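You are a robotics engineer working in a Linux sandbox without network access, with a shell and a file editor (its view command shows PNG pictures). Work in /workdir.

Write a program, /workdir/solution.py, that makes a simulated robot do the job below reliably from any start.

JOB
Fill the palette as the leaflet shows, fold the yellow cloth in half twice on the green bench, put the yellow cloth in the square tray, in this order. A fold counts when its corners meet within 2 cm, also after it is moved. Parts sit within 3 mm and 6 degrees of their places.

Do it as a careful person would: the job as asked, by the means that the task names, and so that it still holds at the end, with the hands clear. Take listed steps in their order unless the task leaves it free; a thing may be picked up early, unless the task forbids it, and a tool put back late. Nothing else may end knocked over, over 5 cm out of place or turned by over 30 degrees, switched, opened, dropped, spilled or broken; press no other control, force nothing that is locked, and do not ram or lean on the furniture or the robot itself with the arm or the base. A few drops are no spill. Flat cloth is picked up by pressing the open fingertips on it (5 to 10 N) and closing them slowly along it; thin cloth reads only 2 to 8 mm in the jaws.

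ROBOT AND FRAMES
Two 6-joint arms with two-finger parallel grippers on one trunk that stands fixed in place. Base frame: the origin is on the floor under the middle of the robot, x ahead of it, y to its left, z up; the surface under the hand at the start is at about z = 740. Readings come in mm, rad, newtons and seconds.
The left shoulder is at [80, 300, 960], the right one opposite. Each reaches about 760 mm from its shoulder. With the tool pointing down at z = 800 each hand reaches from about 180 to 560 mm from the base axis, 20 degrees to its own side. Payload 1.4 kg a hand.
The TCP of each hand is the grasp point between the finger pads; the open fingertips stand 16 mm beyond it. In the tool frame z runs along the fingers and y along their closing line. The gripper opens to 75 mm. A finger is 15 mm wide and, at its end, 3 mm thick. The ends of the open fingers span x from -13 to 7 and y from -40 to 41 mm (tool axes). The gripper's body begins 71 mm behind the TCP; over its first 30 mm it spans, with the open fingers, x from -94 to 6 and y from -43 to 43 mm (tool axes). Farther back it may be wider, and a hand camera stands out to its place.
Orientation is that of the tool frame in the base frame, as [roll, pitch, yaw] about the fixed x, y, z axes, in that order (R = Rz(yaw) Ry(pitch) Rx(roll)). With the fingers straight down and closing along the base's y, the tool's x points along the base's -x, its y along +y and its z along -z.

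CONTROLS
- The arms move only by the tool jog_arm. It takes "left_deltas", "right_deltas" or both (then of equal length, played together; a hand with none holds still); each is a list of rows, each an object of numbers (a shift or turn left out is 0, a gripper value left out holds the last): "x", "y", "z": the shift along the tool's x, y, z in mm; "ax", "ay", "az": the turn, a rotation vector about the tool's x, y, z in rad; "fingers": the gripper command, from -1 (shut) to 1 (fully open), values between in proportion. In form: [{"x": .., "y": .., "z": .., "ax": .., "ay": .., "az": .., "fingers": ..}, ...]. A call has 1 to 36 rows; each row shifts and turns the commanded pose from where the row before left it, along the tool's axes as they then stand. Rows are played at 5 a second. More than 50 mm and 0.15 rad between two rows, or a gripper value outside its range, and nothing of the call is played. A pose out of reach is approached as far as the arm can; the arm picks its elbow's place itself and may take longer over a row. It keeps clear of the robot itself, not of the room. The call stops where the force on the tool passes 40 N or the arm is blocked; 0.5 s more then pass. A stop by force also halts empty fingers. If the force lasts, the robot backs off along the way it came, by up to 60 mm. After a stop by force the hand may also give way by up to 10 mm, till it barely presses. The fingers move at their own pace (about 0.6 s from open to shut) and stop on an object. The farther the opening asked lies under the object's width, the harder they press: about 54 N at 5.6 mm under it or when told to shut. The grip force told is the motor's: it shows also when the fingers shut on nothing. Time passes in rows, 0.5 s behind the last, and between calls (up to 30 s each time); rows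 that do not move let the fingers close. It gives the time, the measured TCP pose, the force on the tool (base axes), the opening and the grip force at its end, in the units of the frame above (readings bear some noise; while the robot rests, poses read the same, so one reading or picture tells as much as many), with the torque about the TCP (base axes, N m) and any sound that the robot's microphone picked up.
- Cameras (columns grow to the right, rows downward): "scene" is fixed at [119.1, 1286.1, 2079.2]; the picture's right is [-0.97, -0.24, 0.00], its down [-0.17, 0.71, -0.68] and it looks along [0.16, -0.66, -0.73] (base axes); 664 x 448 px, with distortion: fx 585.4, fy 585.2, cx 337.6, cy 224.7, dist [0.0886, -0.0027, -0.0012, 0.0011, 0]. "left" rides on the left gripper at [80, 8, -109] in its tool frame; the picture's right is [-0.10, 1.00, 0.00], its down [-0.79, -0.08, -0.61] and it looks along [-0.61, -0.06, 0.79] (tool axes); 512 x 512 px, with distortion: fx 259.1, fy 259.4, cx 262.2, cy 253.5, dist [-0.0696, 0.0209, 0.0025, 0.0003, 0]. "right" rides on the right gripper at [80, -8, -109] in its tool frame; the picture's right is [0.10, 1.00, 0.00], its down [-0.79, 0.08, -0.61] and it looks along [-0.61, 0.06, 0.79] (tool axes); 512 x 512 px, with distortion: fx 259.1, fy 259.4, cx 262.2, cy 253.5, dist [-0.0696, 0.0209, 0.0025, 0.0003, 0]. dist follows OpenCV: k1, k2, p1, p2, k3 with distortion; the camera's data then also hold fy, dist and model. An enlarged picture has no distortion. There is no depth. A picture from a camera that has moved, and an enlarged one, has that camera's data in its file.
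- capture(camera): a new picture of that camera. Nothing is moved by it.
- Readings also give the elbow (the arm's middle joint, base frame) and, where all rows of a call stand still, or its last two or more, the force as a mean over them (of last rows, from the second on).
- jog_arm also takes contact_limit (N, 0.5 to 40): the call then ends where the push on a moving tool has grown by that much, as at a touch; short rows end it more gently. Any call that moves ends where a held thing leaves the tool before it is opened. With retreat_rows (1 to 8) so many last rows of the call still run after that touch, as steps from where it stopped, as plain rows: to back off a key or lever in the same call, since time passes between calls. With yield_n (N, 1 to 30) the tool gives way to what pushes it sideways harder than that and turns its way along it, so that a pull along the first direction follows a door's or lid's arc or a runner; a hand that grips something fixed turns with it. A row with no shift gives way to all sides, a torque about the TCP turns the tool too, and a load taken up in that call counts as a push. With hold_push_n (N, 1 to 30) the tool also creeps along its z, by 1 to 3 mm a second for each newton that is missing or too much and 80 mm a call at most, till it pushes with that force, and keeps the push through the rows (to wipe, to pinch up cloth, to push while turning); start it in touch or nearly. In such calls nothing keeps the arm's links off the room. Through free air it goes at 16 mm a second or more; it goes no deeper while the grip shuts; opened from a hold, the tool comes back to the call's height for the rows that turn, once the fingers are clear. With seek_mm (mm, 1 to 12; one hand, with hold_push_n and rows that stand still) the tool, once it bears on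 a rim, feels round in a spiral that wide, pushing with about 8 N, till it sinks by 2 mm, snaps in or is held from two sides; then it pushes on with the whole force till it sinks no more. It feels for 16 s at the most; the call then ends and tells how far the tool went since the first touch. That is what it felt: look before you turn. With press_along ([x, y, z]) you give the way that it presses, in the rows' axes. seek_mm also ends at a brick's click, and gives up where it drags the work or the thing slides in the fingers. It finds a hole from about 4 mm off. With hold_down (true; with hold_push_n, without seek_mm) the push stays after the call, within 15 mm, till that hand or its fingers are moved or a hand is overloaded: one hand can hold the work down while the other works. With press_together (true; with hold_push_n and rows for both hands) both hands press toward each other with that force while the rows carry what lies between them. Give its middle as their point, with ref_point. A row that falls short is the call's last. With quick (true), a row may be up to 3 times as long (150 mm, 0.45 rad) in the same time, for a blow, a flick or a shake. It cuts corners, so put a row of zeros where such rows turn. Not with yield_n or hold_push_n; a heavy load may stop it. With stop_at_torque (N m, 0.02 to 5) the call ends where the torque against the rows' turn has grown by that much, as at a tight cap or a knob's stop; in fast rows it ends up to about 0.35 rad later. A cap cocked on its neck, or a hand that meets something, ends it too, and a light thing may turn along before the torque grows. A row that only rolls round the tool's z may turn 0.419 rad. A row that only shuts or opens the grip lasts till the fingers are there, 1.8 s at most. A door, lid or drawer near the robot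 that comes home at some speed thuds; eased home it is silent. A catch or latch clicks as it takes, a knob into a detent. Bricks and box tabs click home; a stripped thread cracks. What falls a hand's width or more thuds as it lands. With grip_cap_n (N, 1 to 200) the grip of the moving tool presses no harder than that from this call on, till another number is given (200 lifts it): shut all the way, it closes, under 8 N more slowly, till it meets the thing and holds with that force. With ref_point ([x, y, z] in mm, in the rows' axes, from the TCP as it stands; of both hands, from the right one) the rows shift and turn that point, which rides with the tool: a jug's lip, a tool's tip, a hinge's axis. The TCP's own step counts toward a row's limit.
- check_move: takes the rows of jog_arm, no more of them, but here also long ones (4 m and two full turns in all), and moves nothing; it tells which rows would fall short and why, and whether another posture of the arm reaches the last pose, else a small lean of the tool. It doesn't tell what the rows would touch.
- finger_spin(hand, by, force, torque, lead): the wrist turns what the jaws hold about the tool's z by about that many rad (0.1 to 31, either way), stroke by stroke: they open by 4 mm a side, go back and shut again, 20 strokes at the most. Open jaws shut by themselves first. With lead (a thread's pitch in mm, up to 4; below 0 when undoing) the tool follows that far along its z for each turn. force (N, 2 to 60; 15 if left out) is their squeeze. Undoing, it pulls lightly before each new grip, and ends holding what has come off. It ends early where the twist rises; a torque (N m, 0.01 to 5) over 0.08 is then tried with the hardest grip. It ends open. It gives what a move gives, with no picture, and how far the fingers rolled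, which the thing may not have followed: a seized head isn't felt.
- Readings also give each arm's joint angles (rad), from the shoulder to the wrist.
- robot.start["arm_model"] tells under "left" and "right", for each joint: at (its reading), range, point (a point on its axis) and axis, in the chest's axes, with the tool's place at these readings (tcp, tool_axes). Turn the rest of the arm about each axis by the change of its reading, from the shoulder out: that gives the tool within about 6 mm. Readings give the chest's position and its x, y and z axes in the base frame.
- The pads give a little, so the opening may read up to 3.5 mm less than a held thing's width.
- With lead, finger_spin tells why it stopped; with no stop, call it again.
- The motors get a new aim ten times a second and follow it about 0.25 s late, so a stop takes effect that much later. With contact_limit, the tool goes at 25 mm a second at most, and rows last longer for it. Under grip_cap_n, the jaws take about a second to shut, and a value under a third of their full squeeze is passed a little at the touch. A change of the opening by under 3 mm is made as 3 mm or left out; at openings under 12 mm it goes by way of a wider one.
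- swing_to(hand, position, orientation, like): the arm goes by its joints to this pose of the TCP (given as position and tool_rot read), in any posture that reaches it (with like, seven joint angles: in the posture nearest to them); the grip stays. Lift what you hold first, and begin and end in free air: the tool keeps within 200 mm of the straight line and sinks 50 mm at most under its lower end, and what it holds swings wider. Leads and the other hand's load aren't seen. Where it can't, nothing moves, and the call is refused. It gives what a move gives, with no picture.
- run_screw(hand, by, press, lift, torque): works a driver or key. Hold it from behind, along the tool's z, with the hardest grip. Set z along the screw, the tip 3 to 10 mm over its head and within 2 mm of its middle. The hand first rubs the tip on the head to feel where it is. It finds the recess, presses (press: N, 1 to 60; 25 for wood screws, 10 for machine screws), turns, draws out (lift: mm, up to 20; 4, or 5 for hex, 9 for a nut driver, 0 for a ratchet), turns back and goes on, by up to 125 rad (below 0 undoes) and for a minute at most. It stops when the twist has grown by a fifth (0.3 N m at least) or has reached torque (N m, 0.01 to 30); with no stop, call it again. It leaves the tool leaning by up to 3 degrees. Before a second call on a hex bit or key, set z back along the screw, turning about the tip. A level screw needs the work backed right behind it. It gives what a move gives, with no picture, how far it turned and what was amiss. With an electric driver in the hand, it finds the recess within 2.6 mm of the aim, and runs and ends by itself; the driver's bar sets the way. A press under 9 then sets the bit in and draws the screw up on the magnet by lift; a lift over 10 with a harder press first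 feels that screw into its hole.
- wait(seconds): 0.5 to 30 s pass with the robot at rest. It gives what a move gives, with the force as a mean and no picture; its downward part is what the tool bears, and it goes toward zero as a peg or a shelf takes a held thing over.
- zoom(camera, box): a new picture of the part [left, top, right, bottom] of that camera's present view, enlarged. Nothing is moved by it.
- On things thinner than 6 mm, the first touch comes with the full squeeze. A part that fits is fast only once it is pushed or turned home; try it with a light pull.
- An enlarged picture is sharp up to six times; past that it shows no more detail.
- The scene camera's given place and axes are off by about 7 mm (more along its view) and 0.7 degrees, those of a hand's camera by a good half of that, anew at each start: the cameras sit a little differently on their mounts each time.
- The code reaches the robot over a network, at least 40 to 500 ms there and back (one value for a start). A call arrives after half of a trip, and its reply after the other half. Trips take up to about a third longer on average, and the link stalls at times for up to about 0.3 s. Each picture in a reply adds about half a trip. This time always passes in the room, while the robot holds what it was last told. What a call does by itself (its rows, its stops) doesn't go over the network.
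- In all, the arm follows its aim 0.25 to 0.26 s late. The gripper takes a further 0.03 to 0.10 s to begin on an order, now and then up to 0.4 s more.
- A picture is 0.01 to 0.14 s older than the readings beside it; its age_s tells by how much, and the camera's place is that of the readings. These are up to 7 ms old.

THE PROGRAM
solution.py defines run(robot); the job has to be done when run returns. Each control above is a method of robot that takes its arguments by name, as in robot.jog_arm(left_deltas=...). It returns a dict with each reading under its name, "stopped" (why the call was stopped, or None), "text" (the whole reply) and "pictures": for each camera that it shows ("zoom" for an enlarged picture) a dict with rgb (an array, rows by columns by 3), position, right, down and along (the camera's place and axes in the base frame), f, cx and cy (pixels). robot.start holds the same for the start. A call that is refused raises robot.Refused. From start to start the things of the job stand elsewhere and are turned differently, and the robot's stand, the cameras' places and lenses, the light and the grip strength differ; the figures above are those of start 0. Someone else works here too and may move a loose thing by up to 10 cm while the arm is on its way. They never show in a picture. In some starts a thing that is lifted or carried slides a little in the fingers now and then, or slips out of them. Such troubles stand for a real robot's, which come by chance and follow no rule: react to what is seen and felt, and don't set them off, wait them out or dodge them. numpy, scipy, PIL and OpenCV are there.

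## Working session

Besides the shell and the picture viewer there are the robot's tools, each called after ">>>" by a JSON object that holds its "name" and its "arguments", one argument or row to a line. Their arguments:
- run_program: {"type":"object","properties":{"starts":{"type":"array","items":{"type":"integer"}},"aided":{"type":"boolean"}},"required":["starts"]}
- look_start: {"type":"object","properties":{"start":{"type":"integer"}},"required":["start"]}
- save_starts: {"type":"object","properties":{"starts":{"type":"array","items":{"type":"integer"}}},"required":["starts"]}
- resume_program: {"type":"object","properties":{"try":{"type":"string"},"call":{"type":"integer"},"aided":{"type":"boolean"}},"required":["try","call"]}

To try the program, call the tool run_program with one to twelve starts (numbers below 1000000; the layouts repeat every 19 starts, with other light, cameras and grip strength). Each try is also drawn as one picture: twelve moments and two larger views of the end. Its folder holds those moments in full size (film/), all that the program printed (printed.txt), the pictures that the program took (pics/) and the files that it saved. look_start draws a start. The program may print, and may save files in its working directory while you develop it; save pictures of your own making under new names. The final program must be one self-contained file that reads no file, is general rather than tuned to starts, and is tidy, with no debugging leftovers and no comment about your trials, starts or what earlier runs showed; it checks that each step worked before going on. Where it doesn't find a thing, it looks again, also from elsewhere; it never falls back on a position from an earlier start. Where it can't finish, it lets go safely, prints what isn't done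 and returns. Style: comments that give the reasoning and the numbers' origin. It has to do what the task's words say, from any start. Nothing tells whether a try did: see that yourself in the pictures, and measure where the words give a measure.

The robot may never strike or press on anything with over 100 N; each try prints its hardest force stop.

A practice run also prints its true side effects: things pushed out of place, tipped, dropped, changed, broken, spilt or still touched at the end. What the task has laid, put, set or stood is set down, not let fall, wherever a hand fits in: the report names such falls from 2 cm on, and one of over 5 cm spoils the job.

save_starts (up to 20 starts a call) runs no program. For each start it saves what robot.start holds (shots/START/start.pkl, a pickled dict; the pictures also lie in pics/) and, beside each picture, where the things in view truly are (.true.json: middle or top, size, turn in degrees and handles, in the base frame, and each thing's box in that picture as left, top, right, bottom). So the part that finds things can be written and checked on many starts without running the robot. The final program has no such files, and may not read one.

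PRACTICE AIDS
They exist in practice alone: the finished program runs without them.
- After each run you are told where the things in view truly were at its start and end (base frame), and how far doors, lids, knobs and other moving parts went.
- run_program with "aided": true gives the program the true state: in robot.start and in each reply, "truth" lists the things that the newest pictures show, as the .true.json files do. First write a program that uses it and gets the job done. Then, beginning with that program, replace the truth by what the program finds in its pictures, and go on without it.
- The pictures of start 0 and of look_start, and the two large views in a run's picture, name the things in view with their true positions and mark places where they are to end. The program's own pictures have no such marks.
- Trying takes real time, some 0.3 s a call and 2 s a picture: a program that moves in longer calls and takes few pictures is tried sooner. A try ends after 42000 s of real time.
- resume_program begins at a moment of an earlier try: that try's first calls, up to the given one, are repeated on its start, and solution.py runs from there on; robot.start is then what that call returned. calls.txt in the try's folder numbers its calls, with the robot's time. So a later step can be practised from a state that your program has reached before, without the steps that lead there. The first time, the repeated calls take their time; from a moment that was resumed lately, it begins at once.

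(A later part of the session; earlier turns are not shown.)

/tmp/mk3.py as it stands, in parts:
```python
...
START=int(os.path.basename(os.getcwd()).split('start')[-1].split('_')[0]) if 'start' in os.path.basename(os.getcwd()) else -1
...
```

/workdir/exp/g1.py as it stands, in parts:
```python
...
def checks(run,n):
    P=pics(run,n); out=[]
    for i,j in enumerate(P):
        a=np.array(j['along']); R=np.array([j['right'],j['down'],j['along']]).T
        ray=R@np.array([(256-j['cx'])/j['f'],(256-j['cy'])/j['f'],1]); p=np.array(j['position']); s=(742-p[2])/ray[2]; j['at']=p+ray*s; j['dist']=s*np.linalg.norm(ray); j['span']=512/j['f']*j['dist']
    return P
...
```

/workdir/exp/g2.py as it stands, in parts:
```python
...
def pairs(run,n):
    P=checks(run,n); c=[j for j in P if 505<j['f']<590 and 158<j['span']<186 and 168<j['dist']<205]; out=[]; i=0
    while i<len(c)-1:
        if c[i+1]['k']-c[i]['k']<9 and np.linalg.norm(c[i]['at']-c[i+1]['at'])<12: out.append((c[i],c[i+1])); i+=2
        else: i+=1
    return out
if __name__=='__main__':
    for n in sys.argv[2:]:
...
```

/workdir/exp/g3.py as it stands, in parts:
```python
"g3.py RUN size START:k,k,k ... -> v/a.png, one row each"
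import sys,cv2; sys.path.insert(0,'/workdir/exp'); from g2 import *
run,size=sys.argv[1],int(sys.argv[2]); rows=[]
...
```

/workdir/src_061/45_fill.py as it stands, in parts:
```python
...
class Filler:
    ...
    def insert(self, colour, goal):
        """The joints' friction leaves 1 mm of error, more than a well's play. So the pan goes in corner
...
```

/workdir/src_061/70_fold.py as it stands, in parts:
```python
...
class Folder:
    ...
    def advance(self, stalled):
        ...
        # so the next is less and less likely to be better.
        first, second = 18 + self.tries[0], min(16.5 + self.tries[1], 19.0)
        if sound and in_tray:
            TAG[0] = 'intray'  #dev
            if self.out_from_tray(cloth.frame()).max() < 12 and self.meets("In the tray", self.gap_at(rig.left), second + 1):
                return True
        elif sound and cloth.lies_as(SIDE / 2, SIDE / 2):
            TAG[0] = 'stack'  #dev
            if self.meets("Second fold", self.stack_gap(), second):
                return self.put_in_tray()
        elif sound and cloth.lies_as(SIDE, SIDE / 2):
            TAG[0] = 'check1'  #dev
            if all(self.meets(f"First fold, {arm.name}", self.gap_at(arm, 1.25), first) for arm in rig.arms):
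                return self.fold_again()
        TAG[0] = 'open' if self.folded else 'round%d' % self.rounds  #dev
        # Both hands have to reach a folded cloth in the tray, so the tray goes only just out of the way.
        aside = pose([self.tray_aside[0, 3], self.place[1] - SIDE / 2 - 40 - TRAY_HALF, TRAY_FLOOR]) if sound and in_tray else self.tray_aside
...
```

View /workdir/v/a.png

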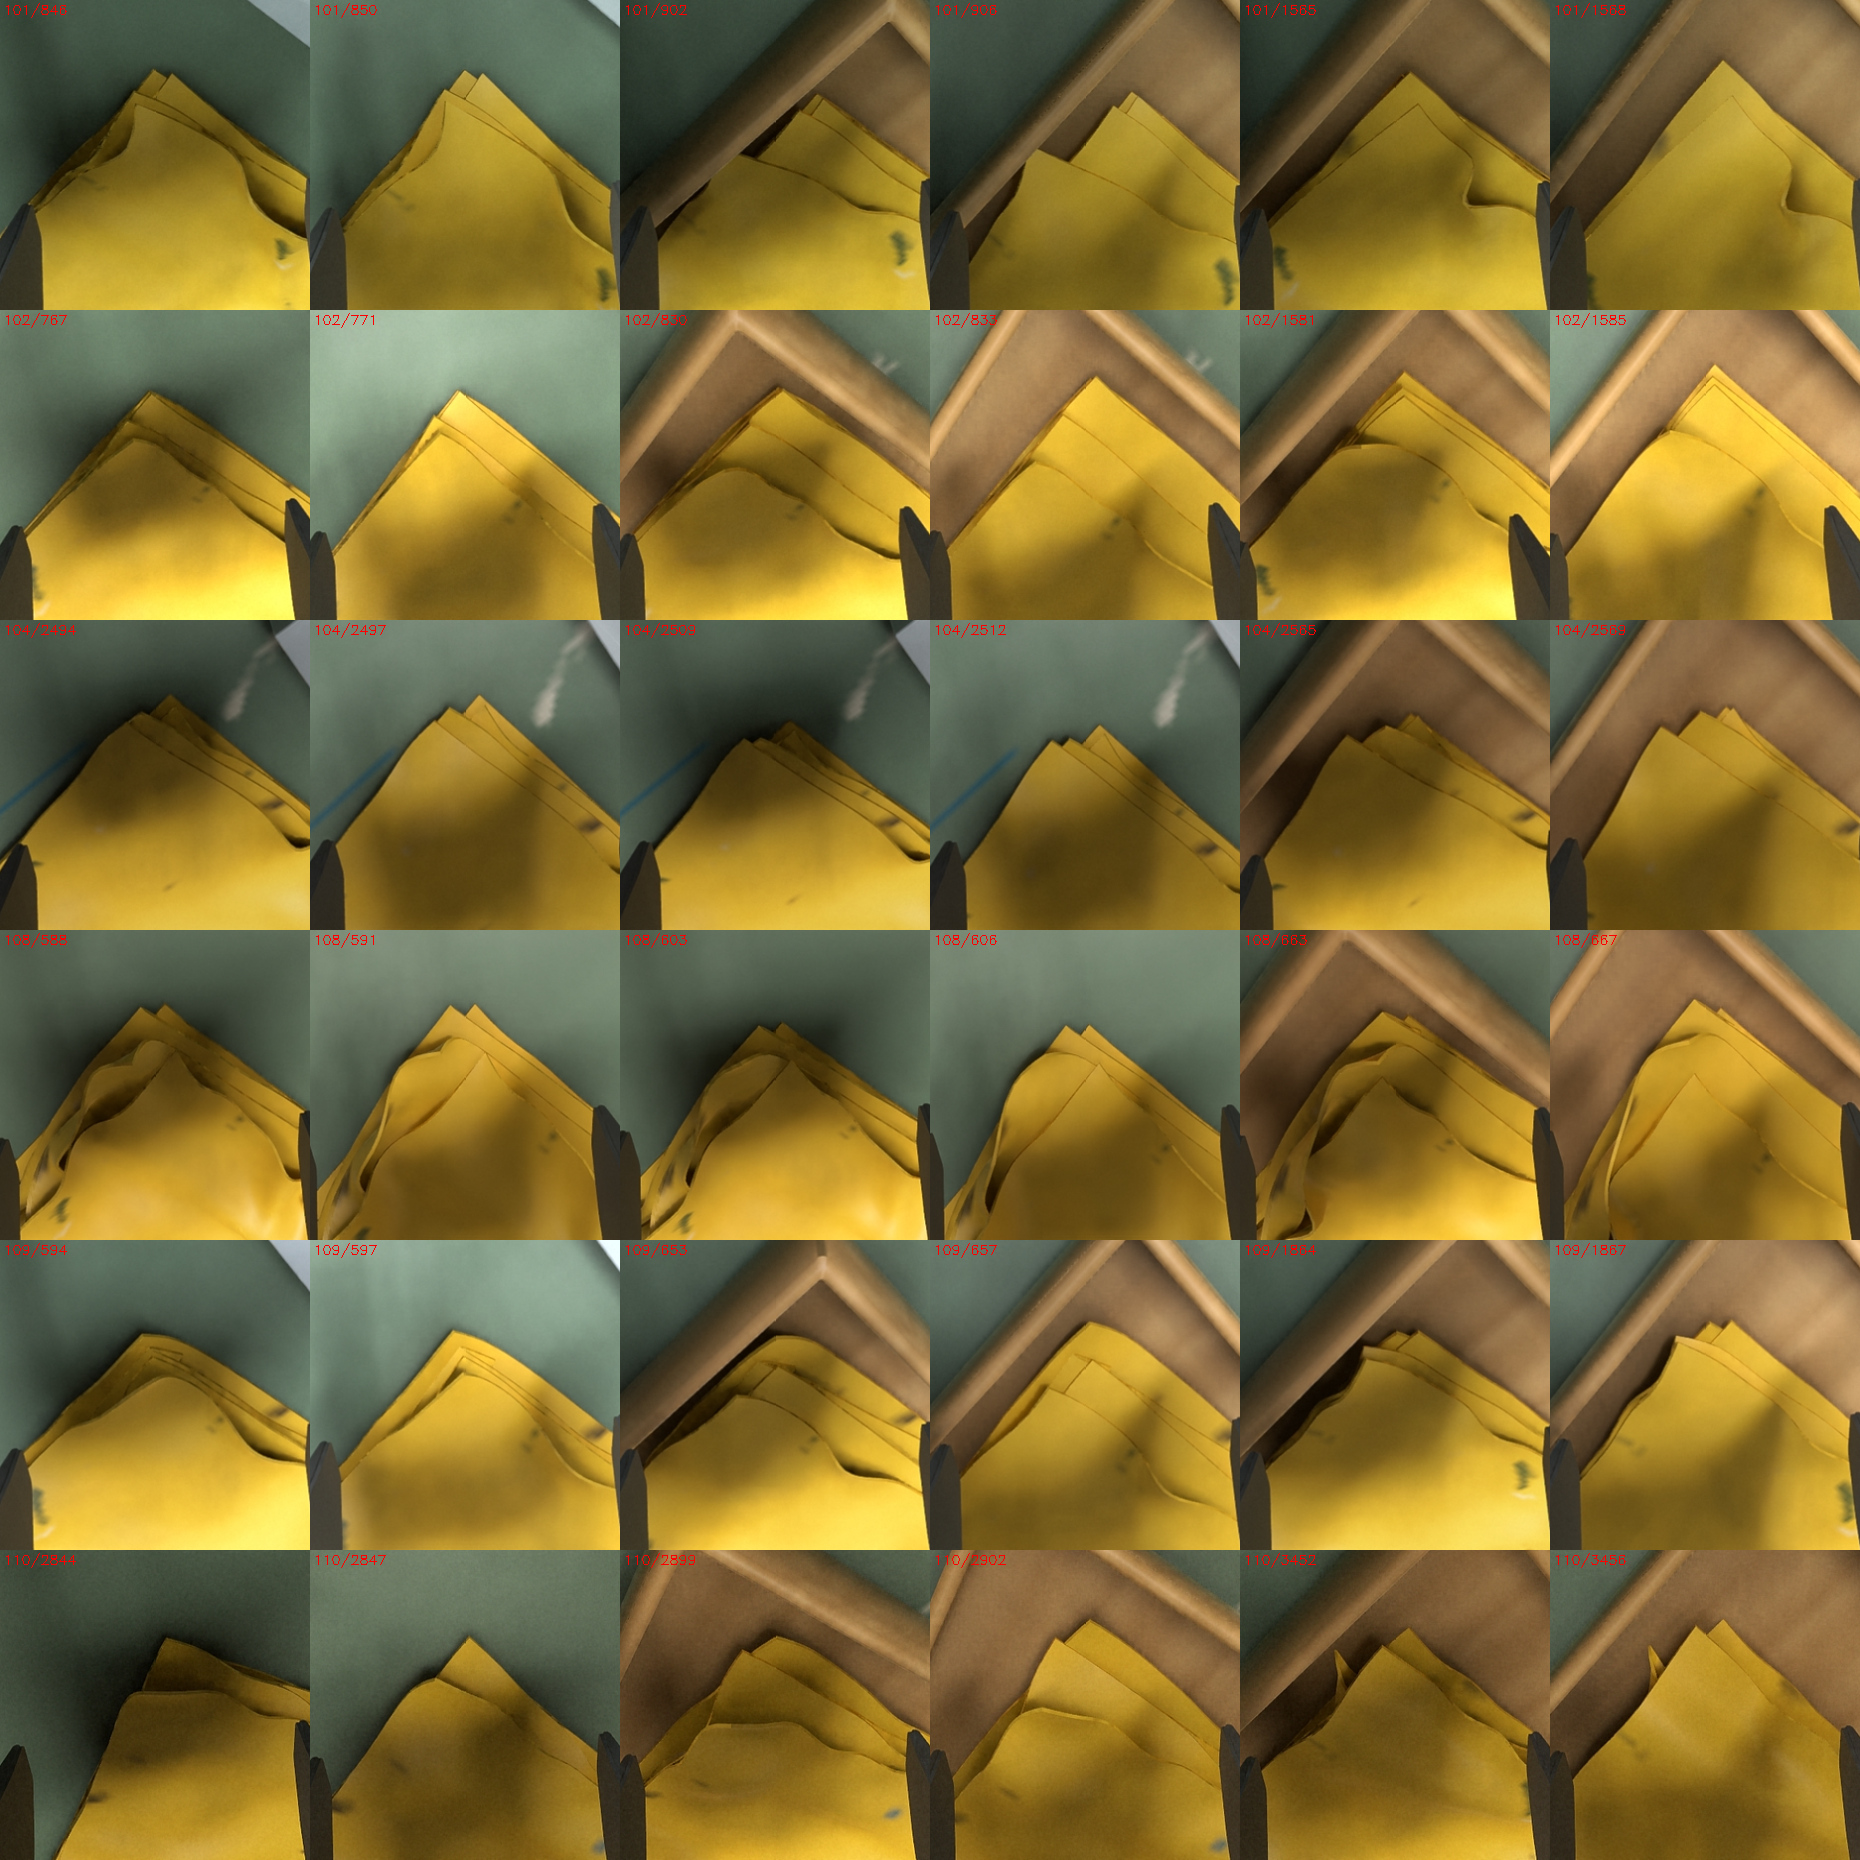

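```bash
cd /workdir && cat > exp/g4.py <<'EOF'
"top views (x up, y left) of stack and tray checks with a 10 mm grid: g4.py RUN START ..."
import sys,cv2; sys.path.insert(0,'/workdir/exp'); from g2 import *
def top(j,z,S=3.6,lo=14,hi=52):
    im=cv2.imread(j['png']); R=np.array([j['right'],j['down'],j['along']]); p=np.array(j['position'])
    def warp(c,n,s):
        v,u=np.mgrid[:n,:n]; P=np.dstack([c[0]-v/s,c[1]-u/s,np.full(u.shape,z)]); q=(P-p)@R.T
        return cv2.remap(im,(q[...,0]/q[...,2]*j['f']+j['cx']).astype('f4'),(q[...,1]/q[...,2]*j['f']+j['cy']).astype('f4'),cv2.INTER_CUBIC),P
    w,P=warp(j['at']+[70,70,0],140,1); h=cv2.cvtColor(w,cv2.COLOR_BGR2HSV); m=(h[...,0]>18)&(h[...,0]<32)&(h[...,1]>165); m=cv2.morphologyEx(m.astype('u1'),cv2.MORPH_OPEN,np.ones((3,3)))>0
    Q=P[m]; c=Q[(Q[:,1]-Q[:,0]).argmax()] if len(Q) else j['at']
    n=int((lo+hi)*S); w,_=warp(c+[hi,lo,0],n,S); g=w.astype('f4'); g=np.clip(g+1.2*(g-cv2.GaussianBlur(g,(0,0),3)),0,255); w=np.clip(g*200/np.percentile(g[...,2],90),0,255).astype('u1')
    for a in range(-10,60,10):
        for b in range(-10,60,10): cv2.circle(w,(int((lo+b)*S),int((hi-a)*S)),1,(255,0,0),-1)
    return w
def seq(run,n):
    "[(kind, reading, pair)]"
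    L=re.findall(r'(First fold, l|First fold, r|Second fold|In the tray)\w*: (?:the corners are (\d+))?',open(f'/workdir/runs/{run}_start{n}/printed.txt').read()); P=pairs(run,n); out=[]
    for kind,g in L:
        if not P: break
        p=P.pop(0)
        if kind=='Second fold' and P and P[0][0]['k']-p[0]['k']<22: out.append(('pre','',p)); p=P.pop(0)
        out.append((kind,g,p))
    return out
if __name__=='__main__':
    T=[]
    for n in sys.argv[2:]:
        for kind,g,(a,b) in seq(sys.argv[1],n):
            if kind[0]=='F': continue
            w=top(b,751 if kind[0]=='I' else 746); cv2.putText(w,f"{n}/{a['k']} {dict(p='pre',S='S',I='T')[kind[0]]}{g}",(3,16),0,.55,(0,0,255),2); T.append(w)
    T+=[T[0]*0]*(-len(T)%8); cv2.imwrite('/workdir/v/a.png',np.vstack([np.hstack(T[i:i+8]) for i in range(0,len(T),8)])); print(len(T))
EOF
python3 exp/g4.py 061 $(seq 100 111); grep -h "PLOUGH left 58\|PLOUGH left 62" -A3 runs/060_start*/notes.txt | grep -v "^--\|SEEN\|area" | cut -c1-210 | head -60
```

```text
64
  PLOUGH left 58.0 w 3.4 down [2.1 1.5 2.4] slid [ 2.8 18.1  1. ] lean 0.0 0.0 [[-2, -6, 0], [-3, -7, 1], [-1, -8, 1], [-1, -10, -1]] corner [-72.  -47.4] held [[75, 102, 13], [77, 100, 9]]
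tray L1 [303, -31, 746] 2 [-7, -11, 4] 3 [-1, -21, 19] 4 [-7, -25, 20] max 33 top 770.0 log 123
  PLOUGH left 58.0 w 6.8 down [1.1 1.8 3. ] slid [-0.  21.3  0.4] lean 0.0 0.05 [[1, -4, 0], [0, -4, 0], [1, -4, 0], [0, -5, 1]] corner [-68.6 -51.4] held [[68, 119, 30], [68, 111, 26]]
tray L1 [290, -23, 746] 2 [2, 2, 1] 3 [2, 2, 6] 4 [-1, -8, 7] max 12 top 772.0 log 55
  PLOUGH left 58.0 w 3.1 down [0.9 2.5 2.3] slid [-8.3 20.7  1. ] lean 0.0 0.38 [[4, -5, 0], [3, -3, 0], [4, -4, 0], [5, -8, 0]] corner [-48.7 -71.1] held [[62, 110, 28], [65, 108, 22]]
tray L1 [382, -20, 746] 2 [2, 6, 1] 3 [4, 5, 8] 4 [7, 2, 12] max 14 top 773.0 log 156
  PLOUGH left 58.0 w 10.7 down [2.  1.9 3. ] slid [-5.8 21.6  0.4] lean 0.0 0.2 [[2, -3, 0], [2, -2, 0], [1, -3, 0], [1, -3, 0]] corner [-61.5 -60.7] held [[72, 100, 30], [74, 102, 29]]
tray L1 [338, -21, 746] 2 [1, 0, 3] 3 [13, -20, 4] 4 [8, -27, 4] max 28 top 769.0 log 61
  PLOUGH left 58.0 w 3.3 down [1.2 1.3 3.7] slid [-7.5 22.2  0.6] lean 0.0 0.19 [[3, -2, 0], [3, -1, -2], [3, -1, 0], [2, -2, -1]] corner [-61.2 -59.7] held [[66, 102, 32], [67, 99, 31]]
tray L1 [309, -46, 746] 2 [3, 7, 4] 3 [1, -8, 3] 4 [3, -7, 5] max 15 top 778.0 log 109
  PLOUGH left 58.0 w 8.6 down [0.5 1.8 3.1] slid [-3.6 23.3  0.4] lean 0.0 0.11 [[0, -4, 0], [0, -4, 0], [0, -5, 1], [1, -4, 2]] corner [-65.1 -55.1] held [[67, 113, 30], [71, 104, 27]]
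tray L1 [322, -53, 746] 2 [-3, 1, 2] 3 [-5, 2, 5] 4 [-11, -8, 5] max 14 top 769.0 log 61
  PLOUGH left 58.0 w 4.4 down [0.8 2.  3.1] slid [-8.4 26.4  0.8] lean 0.0 0.27 [[4, 0, 0], [3, 1, 0], [3, 2, 0], [3, 1, -3]] corner [-56.2 -64.8] held [[67, 100, 33], [67, 108, 32]]
tray L1 [315, -57, 746] 2 [1, -7, 2] 3 [3, -4, 2] 4 [0, -7, 8] max 11 top 773.0 log 144
  PLOUGH left 58.0 w 8.5 down [1.5 1.8 2.2] slid [-0.9 23.1  0.7] lean 0.0 0.07 [[0, -3, 0], [-1, -3, 0], [-1, -4, 1], [-2, -4, 0]] corner [-68.1 -52.6] held [[72, 116, 30], [73, 109, 28]]
tray L1 [300, -54, 746] 2 [1, 0, 2] 3 [1, 1, 7] 4 [-8, -14, 5] max 18 top 774.0 log 61
  PLOUGH left 58.0 w 3.9 down [2.  2.6 2.2] slid [-9.8 19.3  0.6] lean 0.0 0.32 [[-5, -7, 0], [-5, -7, 0], [-6, -6, 0], [-5, -10, 0]] corner [-53.8 -68.3] held [[71, 118, 30], [76, 103, 24]]
tray L1 [350, -38, 747] 2 [-2, -1, 2] 3 [-2, 0, 6] 4 [-1, -13, 9] max 16 top 768.0 log 55
  PLOUGH left 58.0 w 4.0 down [0.8 0.8 3.3] slid [-2.4 21.6  0.3] lean 0.0 0.06 [[1, -3, 0], [2, -3, 0], [3, -3, 0], [2, -2, -1]] corner [-67.8 -51. ] held [[67, 106, 28], [66, 107, 19]]
tray L1 [293, -44, 749] 2 [3, 2, 4] 3 [6, -8, 3] 4 [7, -7, 13] max 16 top 772.0 log 55
  PLOUGH left 58.0 w 10.8 down [1.7 1.5 3.1] slid [ 2.8 20.3  0.2] lean 0.0 -0.07 [[-1, -7, 0], [-1, -7, 0], [0, -6, 0], [-1, -7, 0]] corner [-74.9 -42.2] held [[47, 108, 25], [77, 104, 26]]
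tray L1 [278, -29, 746] 2 [2, 4, 2] 3 [29, -4, 11] 4 [-1, -10, 9] max 31 top 776.0 log 165
```

View /workdir/v/a.png

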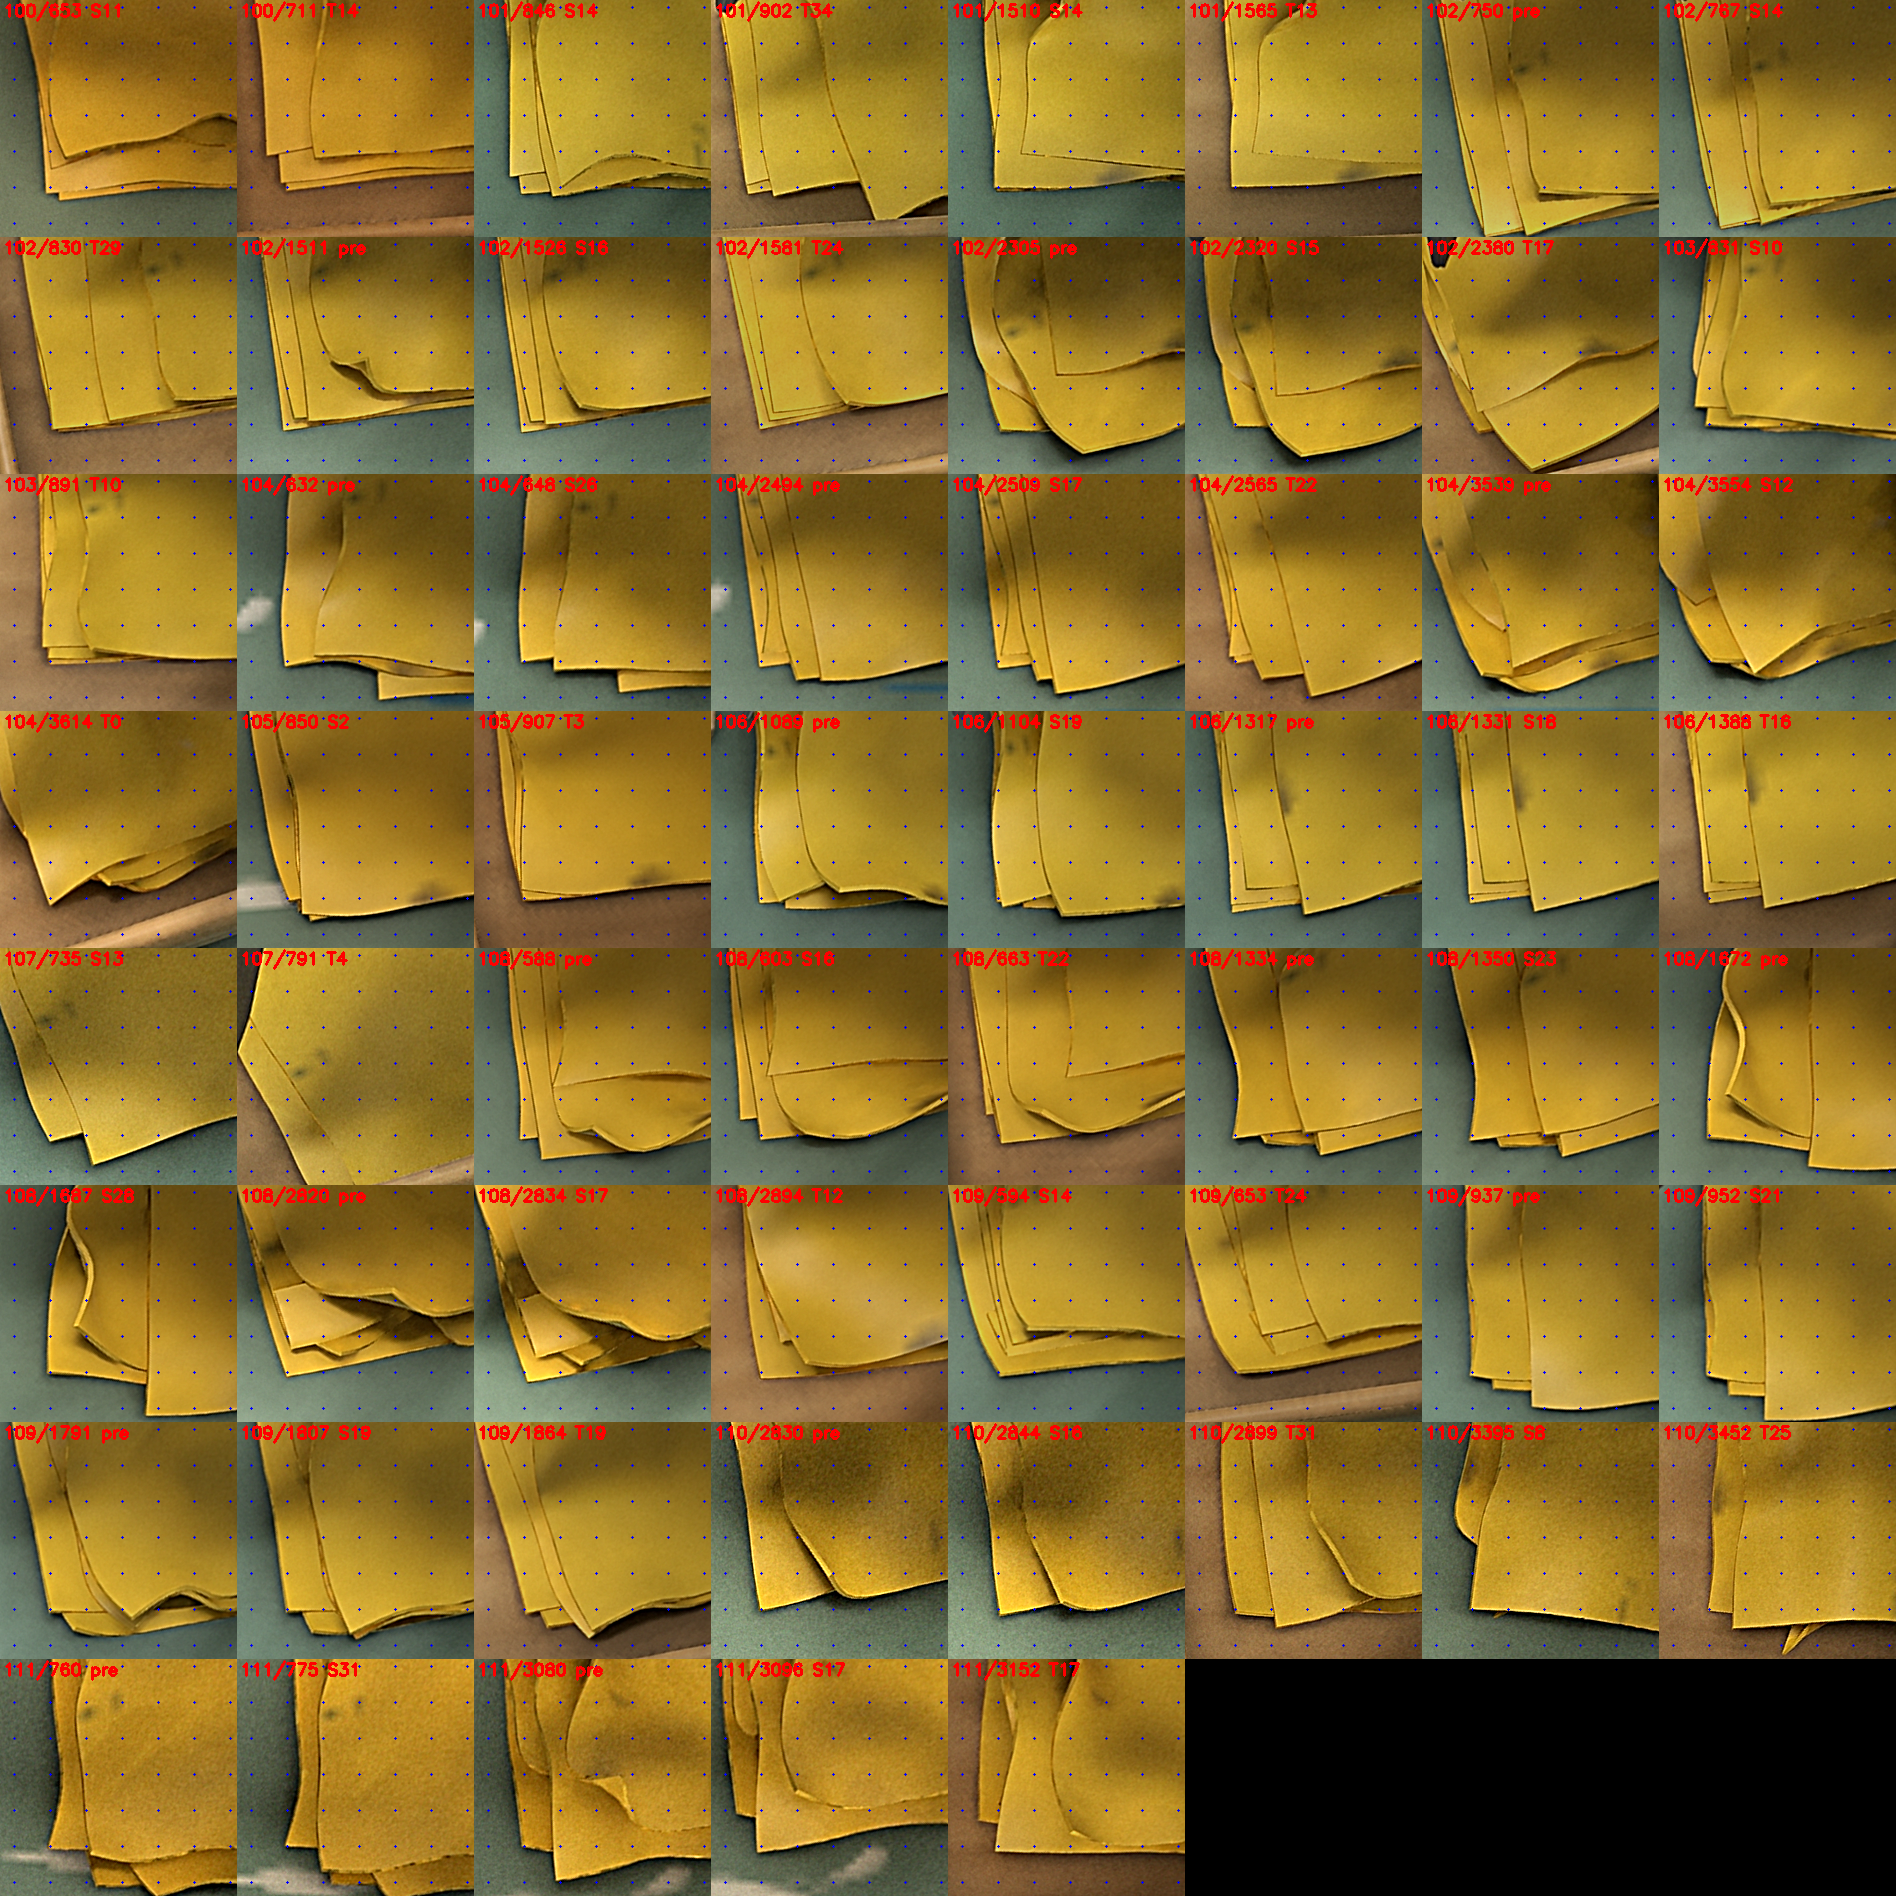

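```bash
cd /workdir && for d in runs/060_start*; do echo "== $d"; grep -h "^  PLOUGH left 3\|^  PLOUGH left 4\|^   lower\|^  over\|^   tips.*off\|^  right off\|^fold2\|^iron2\|^tray L1\|^  close" $d/notes.txt | awk '/PLOUGH/{p=1} p' | sed -e 's/ top [0-9.]* log [0-9]*//' -e 's/down.*slid/slid/' -e 's/lean.*corner/corner/' -e 's/array//g' | grep -v "2-1" | cut -c1-150; done | head -170
```

```text
== runs/060_start10
  PLOUGH left 36.0 w 2.2 slid [ 0.3 14.1  1.7] corner [-30.6 -30.1] held [[10, -3, 19], [30, -18, 13]]
  PLOUGH left 40.0 w 3.2 slid [-0.1 15.6  0.7] corner [-29.9 -33.9] held [[20, -8, 16], [20, -23, 13]]
  close L1 [325, 174, 741] 2 [-21, 12, 9] 3 [-8, -52, 50] 4 [-8, -63, 55] max 89
   lower [312.8 190.8 740. ] seen [308.  193.3 740. ] holds [ 29.  -33.3] held [[24, -6, 14], [23, -18, 18]]
  over L1 [325, 175, 741] 2 [-19, 12, 14] 3 [-10, -19, 22] 4 [-10, -28, 24] max 42
   tips [([337.2, 158.8, 753.8]), ([414.7, 138.2, 769.2])] off [([ 0.2, -1.3, -0.2]), ([1.6, 0.1, 3.2])]
  right off L1 [325, 175, 741] 2 [-19, 12, 14] 3 [-10, -19, 22] 4 [-10, -28, 25] max 42
fold2 L1 [325, 176, 741] 2 [-20, 12, 7] 3 [-12, -4, 21] 4 [-15, -8, 30] max 34
iron2 L1 [318, 167, 741] 2 [-20, 11, 3] 3 [-18, 1, 17] 4 [-21, 1, 23] max 31
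tray L1 [303, -31, 746] 2 [-7, -11, 4] 3 [-1, -21, 19] 4 [-7, -25, 20] max 33
== runs/060_start14
== runs/060_start19
  PLOUGH left 36.0 w 2.5 slid [-2.6 17.2  0.8] corner [-24.7 -33.3] held [[18, -15, 9], [20, -10, 15]]
  close L1 [297, 193, 744] 2 [3, 3, 3] 3 [9, -69, 53] 4 [9, -69, 46] max 88
   lower [293.2 192.9 740. ] seen [298.5 197.  740. ] holds [ 29.9 -27.3] held [[23, -11, 13], [24, -6, 18]]
  over L1 [296, 193, 744] 2 [3, 3, 5] 3 [13, -29, 22] 4 [13, -29, 14] max 39
   tips [([331.1, 169.8, 755.2]), ([425.4, 153.1, 765.1])] off [([2.7, 0. , 1.2]), ([-3.2,  0.3, -0.9])]
  right off L1 [296, 193, 744] 2 [3, 3, 5] 3 [11, -29, 23] 4 [10, -29, 15] max 39
fold2 L1 [295, 193, 744] 2 [4, 3, 1] 3 [-1, 4, 12] 4 [3, -26, 19] max 34
iron2 L1 [291, 182, 742] 2 [4, 3, 1] 3 [-3, 4, 12] 4 [-2, -14, 16] max 23
  PLOUGH left 36.0 w 2.0 slid [ 1.6 21.4  1.1] corner [-27.2 -30.6] held [[23, 1, -8], [42, -8, 4]]
  PLOUGH left 40.0 w 2.5 slid [-2.6 19.6  0.9] corner [-26.1 -35.8] held [[25, 5, -2], [26, 2, 3]]
  close L1 [300, 204, 741] 2 [5, -15, 2] 3 [8, -53, 46] 4 [5, -56, 46] max 73
   lower [297.7 195.  740. ] seen [303.9 201.6 740. ] holds [ 30.5 -30.6] held [[23, 13, 3], [26, 11, 5]]
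  over L1 [298, 208, 741] 2 [7, -15, 4] 3 [26, -24, 12] 4 [14, -28, 12] max 37
   tips [([337.4, 168.8, 757.2]), ([430.1, 157.3, 771.5])] off [([ 2.9, -2.2,  3.2]), ([-0.7,  1.9,  5.5])]
  right off L1 [298, 208, 741] 2 [7, -15, 5] 3 [26, -24, 12] 4 [13, -28, 11] max 37
fold2 L1 [298, 208, 741] 2 [6, -15, 2] 3 [21, -19, 12] 4 [1, -29, 15] max 33
iron2 L1 [294, 200, 741] 2 [3, -13, 4] 3 [1, -5, 2] 4 [-7, -27, 8] max 29
== runs/060_start2
  PLOUGH left 36.0 w 3.1 slid [-0.9 15.2  0.6] corner [-29.9 -29.3] held [[27, -6, 6], [14, -15, 10]]
  close L1 [304, 221, 749] 2 [3, 3, 1] 3 [4, -52, 43] 4 [15, -58, 49] max 79
   lower [307.7 223.9 740. ] seen [305.8 225.5 740. ] holds [ 29.9 -28.4] held [[30, 0, 8], [18, -8, 7]]
  over L1 [303, 221, 749] 2 [2, 2, 2] 3 [8, -19, 16] 4 [21, -25, 22] max 39
   tips [([337. , 196.2, 755.8]), ([412.3, 171.1, 769.9])] off [([ 1.2, -0.9,  1.8]), ([1.9, 0. , 3.9])]
  right off L1 [303, 222, 749] 2 [2, 1, 2] 3 [8, -20, 17] 4 [21, -26, 22] max 40
fold2 L1 [302, 222, 746] 2 [1, 1, 1] 3 [7, -4, 6] 4 [21, -4, 16] max 27
iron2 L1 [297, 212, 741] 2 [1, 1, 2] 3 [7, -4, 8] 4 [18, 3, 14] max 23
== runs/060_start21
  PLOUGH left 36.0 w 2.6 slid [ 1.1 17.1  0.6] corner [-29.  -30.2] held [[15, 2, -6], [7, -1, -2]]
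  close L1 [294, 220, 745] 2 [5, 2, 0] 3 [19, -46, 55] 4 [28, -49, 55] max 79
   lower [296.4 217.4 740. ] seen [293.6 220.1 740. ] holds [ 30.6 -27.6] held [[15, 3, -7], [6, 1, -4]]
  over L1 [294, 220, 742] 2 [5, 3, 1] 3 [20, -8, 25] 4 [28, -11, 25] max 39
   tips [([327.1, 192.1, 754.1]), ([414.5, 168.4, 767.8])] off [([ 2.8, -0.4,  0.1]), ([-1.9,  0.3,  1.8])]
  right off L1 [294, 220, 742] 2 [4, 4, 0] 3 [19, -8, 26] 4 [28, -11, 26] max 40
fold2 L1 [294, 220, 741] 2 [3, 3, 1] 3 [4, 3, 7] 4 [9, -6, 8] max 13
iron2 L1 [288, 209, 741] 2 [4, 3, 1] 3 [4, 3, 5] 4 [5, -4, 7] max 9
tray L1 [290, -23, 746] 2 [2, 2, 1] 3 [2, 2, 6] 4 [-1, -8, 7] max 12
  PLOUGH left 36.0 w 2.3 slid [ 1.7 17.2  1. ] corner [-29.7 -28.9] held [[12, -1, -6], [6, 0, 20]]
  PLOUGH left 40.0 w 3.4 slid [-0.8 16.6  0.3] corner [-29.5 -32.3] held [[29, -6, -16], [5, -1, 3]]
  close L1 [305, 208, 741] 2 [-8, -4, 2] 3 [-15, -26, 55] 4 [13, -42, 56] max 71
   lower [293.1 217.  740. ] seen [309.4 222.9 740. ] holds [ 27.3 -32.8] held [[34, 10, -9], [5, 0, 0]]
  over L1 [312, 203, 741] 2 [-9, -5, 1] 3 [-4, 11, 21] 4 [25, -1, 24] max 41
   tips [([339.6, 190.4, 754.2]), ([446.9, 163.8, 768.8])] off [([2.9, 0.4, 0.2]), ([-0.8,  1.1,  2.8])]
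  right off L1 [312, 203, 741] 2 [-9, -4, 1] 3 [-5, 11, 21] 4 [24, -1, 24] max 40
fold2 L1 [312, 203, 741] 2 [-10, -5, 0] 3 [-13, 12, 0] 4 [22, 9, 20] max 40
iron2 L1 [311, 198, 741] 2 [-10, -4, 0] 3 [-19, 9, 0] 4 [28, 43, 7] max 61
  PLOUGH left 36.0 w 2.9 slid [-1.8 14.8  0.5] corner [-28.8 -29.7] held [[31, 0, 2], [32, -6, 7]]
  close L1 [310, 213, 741] 2 [4, 4, 3] 3 [6, -38, 44] 4 [2, -51, 57] max 77
   lower [307.4 220.  740. ] seen [316.2 225.  740. ] holds [ 31.  -26.5] held [[29, 13, 4], [32, -6, 4]]
  over L1 [309, 210, 741] 2 [3, 6, 2] 3 [12, 2, 13] 4 [9, -4, 22] max 24
   tips [([349.9, 199. , 753.8]), ([461.9, 176.7, 764.8])] off [([ 2.7,  0.4, -0.2]), ([-3.4,  2.7, -1.2])]
  right off L1 [309, 210, 741] 2 [3, 6, 2] 3 [7, 1, 15] 4 [4, -6, 26] max 27
fold2 L1 [309, 210, 741] 2 [2, 5, 1] 3 [3, -1, 7] 4 [1, 0, 13] max 13
iron2 L1 [306, 199, 741] 2 [2, 4, 1] 3 [4, 0, 7] 4 [2, 0, 12] max 12
tray L1 [382, -20, 746] 2 [2, 6, 1] 3 [4, 5, 8] 4 [7, 2, 12] max 14
== runs/060_start25
  PLOUGH left 36.0 w 2.6 slid [ 0.5 18.6  0.7] corner [-24.5 -30.7] held [[23, 5, 8], [26, -4, 4]]
  close L1 [311, 199, 741] 2 [2, -4, 3] 3 [11, -59, 47] 4 [8, -59, 53] max 80
   lower [309.6 191.8 740. ] seen [314.6 201.1 740. ] holds [ 28.4 -25.9] held [[25, 8, 9], [28, 3, 5]]
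  over L1 [310, 202, 741] 2 [1, -3, 3] 3 [13, -16, 14] 4 [10, -15, 20] max 27
   tips [([346.1, 174.2, 756.1]), ([446.7, 155.2, 763.7])] off [([ 3. , -1.1,  2.1]), ([-3.5,  0.9, -2.3])]
  right off L1 [307, 202, 741] 2 [1, -3, 3] 3 [10, -16, 15] 4 [7, -16, 21] max 27
fold2 L1 [303, 200, 741] 2 [0, -3, 2] 3 [4, -15, 4] 4 [3, -13, 5] max 16
iron2 L1 [296, 187, 741] 2 [1, -3, 2] 3 [6, -14, 3] 4 [3, -13, 5] max 16
tray L1 [338, -21, 746] 2 [1, 0, 3] 3 [13, -20, 4] 4 [8, -27, 4] max 28
  PLOUGH left 36.0 w 3.0 slid [-1.5 15.5  0.3] corner [-26.7 -31.8] held [[17, -8, -8], [13, -12, -2]]
  close L1 [302, 184, 752] 2 [-2, -3, 1] 3 [15, -45, 52] 4 [16, -47, 52] max 72
   lower [300. 186. 740.] seen [301.3 188.5 740. ] holds [ 29.7 -27.8] held [[19, -1, -6], [18, -2, -4]]
  over L1 [301, 191, 753] 2 [-1, -3, 1] 3 [17, -15, 20] 4 [18, -17, 19] max 31
   tips [([335.4, 160. , 756.1]), ([432.8, 138.9, 766. ])] off [([ 4.4, -0.6,  2.1]), ([-4.7, -0.6, -0. ])]
  right off L1 [300, 193, 753] 2 [-1, -3, 1] 3 [9, -15, 19] 4 [10, -17, 18] max 27
fold2 L1 [297, 194, 750] 2 [-1, -3, 1] 3 [-4, -11, 5] 4 [-9, -18, 5] max 21
iron2 L1 [290, 182, 745] 2 [0, -3, 2] 3 [-6, -5, 9] 4 [-11, -18, 7] max 22
== runs/060_start28
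  PLOUGH left 36.0 w 2.4 slid [-3.3 15.7  1. ] corner [-24.1 -29.7] held [[20, -8, 8], [22, -17, 19]]
  close L1 [292, 199, 741] 2 [4, 5, 2] 3 [11, -57, 50] 4 [7, -73, 47] max 90
   lower [295.9 197.3 740. ] seen [294.8 205.7 740. ] holds [ 25.9 -26.8] held [[21, 0, 8], [25, -9, 22]]
  over L1 [291, 202, 741] 2 [2, 5, 2] 3 [12, -16, 17] 4 [8, -33, 15] max 41
   tips [([322.1, 177.5, 755. ]), ([415. , 153.8, 768.2])] off [([ 1.4, -1.4,  1. ]), ([-1.4, -0.2,  2.2])]
  right off L1 [290, 202, 741] 2 [3, 6, 2] 3 [12, -16, 17] 4 [8, -33, 16] max 42
fold2 L1 [290, 202, 741] 2 [1, 6, 0] 3 [7, -13, 5] 4 [8, -14, 15] max 26
iron2 L1 [285, 190, 741] 2 [1, 6, 0] 3 [8, -12, 4] 4 [9, -10, 14] max 23
  PLOUGH left 36.0 w 2.6 slid [-5.8 18.3  1. ] corner [-22.7 -31.3] held [[24, -5, 5], [13, -4, 13]]
  close L1 [278, 198, 741] 2 [5, 1, 17] 3 [9, -52, 50] 4 [21, -60, 47] max 79
   lower [278.  195.6 740. ] seen [279.  201.9 740. ] holds [ 28.4 -24.9] held [[23, 3, 5], [12, 0, 13]]
  over L1 [277, 199, 741] 2 [8, 2, 21] 3 [10, -13, 16] 4 [21, -21, 15] max 33
   tips [([309.2, 176.4, 754.4]), ([414.6, 159.5, 767.9])] off [([ 1.9, -0.6,  0.4]), ([-1.5,  0.2,  1.9])]
  right off L1 [277, 199, 741] 2 [8, 2, 21] 3 [8, -13, 17] 4 [19, -20, 15] max 31
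fold2 L1 [276, 199, 741] 2 [4, 5, 10] 3 [3, -11, 3] 4 [4, -14, 5] max 20
iron2 L1 [272, 185, 741] 2 [3, 5, 10] 3 [3, -12, 3] 4 [4, -14, 5] max 20
tray L1 [309, -46, 746] 2 [3, 7, 4] 3 [1, -8, 3] 4 [3, -7, 5] max 15
== runs/060_start38
  PLOUGH left 36.0 w 2.6 slid [-0.8 18.3  0.6] corner [-25.4 -31.2] held [[11, -4, -11], [13, -7, -1]]
  close L1 [294, 188, 746] 2 [-4, 2, 2] 3 [20, -42, 60] 4 [16, -51, 53] max 77
   lower [293.2 187.8 740. ] seen [293.5 190.9 740. ] holds [ 29.7 -25.9] held [[13, -1, -11], [17, -2, 0]]
  over L1 [294, 188, 747] 2 [-4, 1, 2] 3 [20, -4, 26] 4 [17, -13, 20] max 34
   tips [([326.3, 165. , 754.8]), ([426.4, 145.7, 767.3])] off [([3.1, 0. , 0.8]), ([-3.6,  0.6,  1.3])]
  right off L1 [293, 188, 746] 2 [-3, 2, 2] 3 [18, -4, 27] 4 [15, -13, 21] max 33
fold2 L1 [291, 188, 741] 2 [-4, 1, 2] 3 [-4, 2, 7] 4 [-8, -9, 9] max 15
iron2 L1 [287, 177, 741] 2 [-4, 1, 2] 3 [-5, 2, 5] 4 [-9, -8, 6] max 13
tray L1 [322, -53, 746] 2 [-3, 1, 2] 3 [-5, 2, 5] 4 [-11, -8, 5] max 14
  PLOUGH left 36.0 w 2.0 slid [-3.2 16.9  1.6] corner [-21.2 -33.6] held [[21, -4, 4], [19, -13, 3]]
  PLOUGH left 40.0 w 3.0 slid [-4.8 19.4  0.5] corner [-22.8 -38.4] held [[31, 5, 7], [33, -11, 17]]
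  close L1 [256, 180, 741] 2 [15, -4, 5] 3 [9, -51, 43] 4 [9, -69, 48] max 85
   lower [258.4 179.2 740. ] seen [259.  185.3 740. ] holds [ 35.  -26.2] held [[33, 10, 8], [35, -6, 17]]
  over L1 [256, 180, 741] 2 [6, -4, 10] 3 [6, -14, 13] 4 [6, -30, 17] max 35
   tips [([296.1, 158.8, 754.4]), ([397.1, 155.1, 764. ])] off [([ 2.2, -0.3,  0.4]), ([-2.1, -0.5, -2. ])]
  right off L1 [256, 180, 741] 2 [6, -4, 10] 3 [6, -14, 13] 4 [6, -30, 17] max 35
fold2 L1 [256, 180, 741] 2 [1, -5, 2] 3 [1, -12, 3] 4 [-1, -3, 14] max 14
iron2 L1 [254, 170, 741] 2 [2, -5, 2] 3 [1, -10, 2] 4 [-1, -1, 8] max 11
tray L1 [315, -57, 746] 2 [1, -7, 2] 3 [3, -4, 2] 4 [0, -7, 8] max 11
== runs/060_start44
  PLOUGH left 36.0 w 2.9 slid [ 0.7 17.1  0.4] corner [-27.4 -32.2] held [[8, -3, -11], [-4, -3, -1]]
  close L1 [293, 181, 741] 2 [3, 2, 1] 3 [31, -43, 66] 4 [44, -49, 59] max 88
   lower [299.9 180.3 740. ] seen [296.9 185.2 740. ] holds [ 31.2 -27.5] held [[10, -1, -12], [-2, 0, -2]]
  over L1 [293, 186, 741] 2 [4, 3, 1] 3 [27, -9, 32] 4 [40, -16, 26] max 50
   tips [([329.6, 156.2, 755. ]), ([414.1, 137.5, 768.5])] off [([ 1.5, -1.6,  1. ]), ([-0.4, -0.2,  2.5])]
  right off L1 [293, 186, 741] 2 [4, 3, 1] 3 [27, -9, 32] 4 [40, -16, 26] max 50
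fold2 L1 [293, 186, 741] 2 [3, 2, 1] 3 [6, 6, 6] 4 [10, 0, 8] max 13
iron2 L1 [289, 176, 741] 2 [2, 2, 1] 3 [4, 6, 5] 4 [4, -1, 7] max 9
tray L1 [300, -54, 746] 2 [1, 0, 2] 3 [1, 1, 7] 4 [-8, -14, 5] max 18
  PLOUGH left 36.0 w 3.2 slid [-1.9 19.4  0.9] corner [-30.3 -29.4] held [[30, -6, 9], [18, -16, 5]]
== runs/060_start47
  PLOUGH left 36.0 w 2.6 slid [-3.5 19.2  0.8] corner [-26.7 -31. ] held [[21, -2, -8], [10, -4, 3]]
  close L1 [291, 184, 746] 2 [0, 4, 5] 3 [22, -35, 57] 4 [23, -47, 45] max 70
   lower [298.  195.2 740. ] seen [298.3 200.2 740. ] holds [ 29.2 -27.4] held [[20, 0, -7], [20, 0, 10]]
  over L1 [291, 184, 746] 2 [0, 4, 7] 3 [21, 6, 24] 4 [23, -6, 15] max 32
   tips [([330.8, 173. , 755.3]), ([440.4, 152.3, 765.8])] off [([3.2, 0.2, 1.3]), ([-3.5,  2.3, -0.2])]
  right off L1 [289, 184, 745] 2 [0, 4, 6] 3 [15, 4, 27] 4 [17, -7, 17] max 31
fold2 L1 [289, 184, 741] 2 [-2, 3, 1] 3 [2, 8, 5] 4 [0, -5, 10] max 14
iron2 L1 [285, 173, 741] 2 [-2, 3, 1] 3 [1, 8, 6] 4 [0, -5, 9] max 13
tray L1 [350, -38, 747] 2 [-2, -1, 2] 3 [-2, 0, 6] 4 [-1, -13, 9] max 16
== runs/060_start6
  PLOUGH left 36.0 w 2.9 slid [-1.3 19.7  0.2] corner [-25.4 -32.9] held [[0, -3, -11], [15, -4, -1]]
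  close L1 [283, 188, 741] 2 [3, 0, 2] 3 [36, -45, 65] 4 [23, -52, 59] max 87
   lower [287.7 186.8 740. ] seen [286.6 194.4 740. ] holds [ 30.7 -26.7] held [[3, -1, -8], [16, -1, 0]]
  over L1 [283, 188, 741] 2 [3, 0, 2] 3 [35, -4, 32] 4 [21, -10, 26] max 48
   tips [([319.5, 167.3, 754.4]), ([403.5, 148.3, 767.6])] off [([ 2.3, -0.4,  0.4]), ([-2.4, -1.6,  1.6])]
  right off L1 [283, 188, 741] 2 [3, 0, 2] 3 [33, -3, 32] 4 [19, -10, 26] max 46
fold2 L1 [283, 188, 741] 2 [1, -1, 2] 3 [11, 11, 0] 4 [8, -5, 11] max 20
iron2 L1 [279, 178, 741] 2 [1, 0, 2] 3 [7, 12, 0] 4 [3, -7, 14] max 24
== runs/060_start9
  PLOUGH left 36.0 w 3.1 slid [-3.6 17.7  0.9] corner [-25.2 -30.8] held [[26, 3, 10], [26, -14, 7]]
  close L1 [296, 201, 748] 2 [3, -1, 8] 3 [3, -55, 39] 4 [9, -67, 57] max 88
   lower [297.9 198.1 740. ] seen [298.5 206.9 740. ] holds [ 26.6 -28.2] held [[28, 8, 9], [21, -13, 5]]
  over L1 [295, 201, 747] 2 [4, 0, 9] 3 [5, -12, 9] 4 [6, -22, 23] max 32
   tips [([326.2, 178.1, 756.1]), ([415.1, 154.7, 768.1])] off [([ 1.1, -0.6,  2.1]), ([-1.9, -0. ,  2.1])]
  right off L1 [295, 201, 747] 2 [4, 0, 9] 3 [5, -12, 9] 4 [4, -21, 21] max 30
fold2 L1 [294, 201, 742] 2 [3, 3, 8] 3 [4, -7, 8] 4 [9, -9, 22] max 25
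iron2 L1 [287, 190, 743] 2 [3, 3, 5] 3 [4, -6, 5] 4 [6, -7, 15] max 18
tray L1 [293, -44, 749] 2 [3, 2, 4] 3 [6, -8, 3] 4 [7, -7, 13] max 16
  PLOUGH left 36.0 w 2.2 slid [-0.9 16.9  1.1] corner [-30.1 -29.8] held [[3, -2, 7], [26, -11, 11]]
  PLOUGH left 40.0 w 4.0 slid [ 0.5 21.7  0.8] corner [-28.9 -32.7] held [[-4, -3, 12], [12, -20, 14]]
  close L1 [305, 204, 745] 2 [6, 8, 2] 3 [28, -67, 45] 4 [13, -75, 56] max 99
   lower [303.9 199.  740. ] seen [308.5 210.7 740. ] holds [ 26.9 -33. ] held [[-5, 0, 12], [9, -14, 11]]
  over L1 [306, 209, 745] 2 [6, 8, 3] 3 [38, -29, 13] 4 [21, -38, 24] max 53
   tips [([337.3, 177.4, 754.7]), ([404.9, 154.9, 769.1])] off [([ 1.9, -0.3,  0.7]), ([1.6, 0.6, 3.1])]
  right off L1 [306, 209, 746] 2 [6, 8, 2] 3 [38, -29, 12] 4 [21, -38, 23] max 53
```

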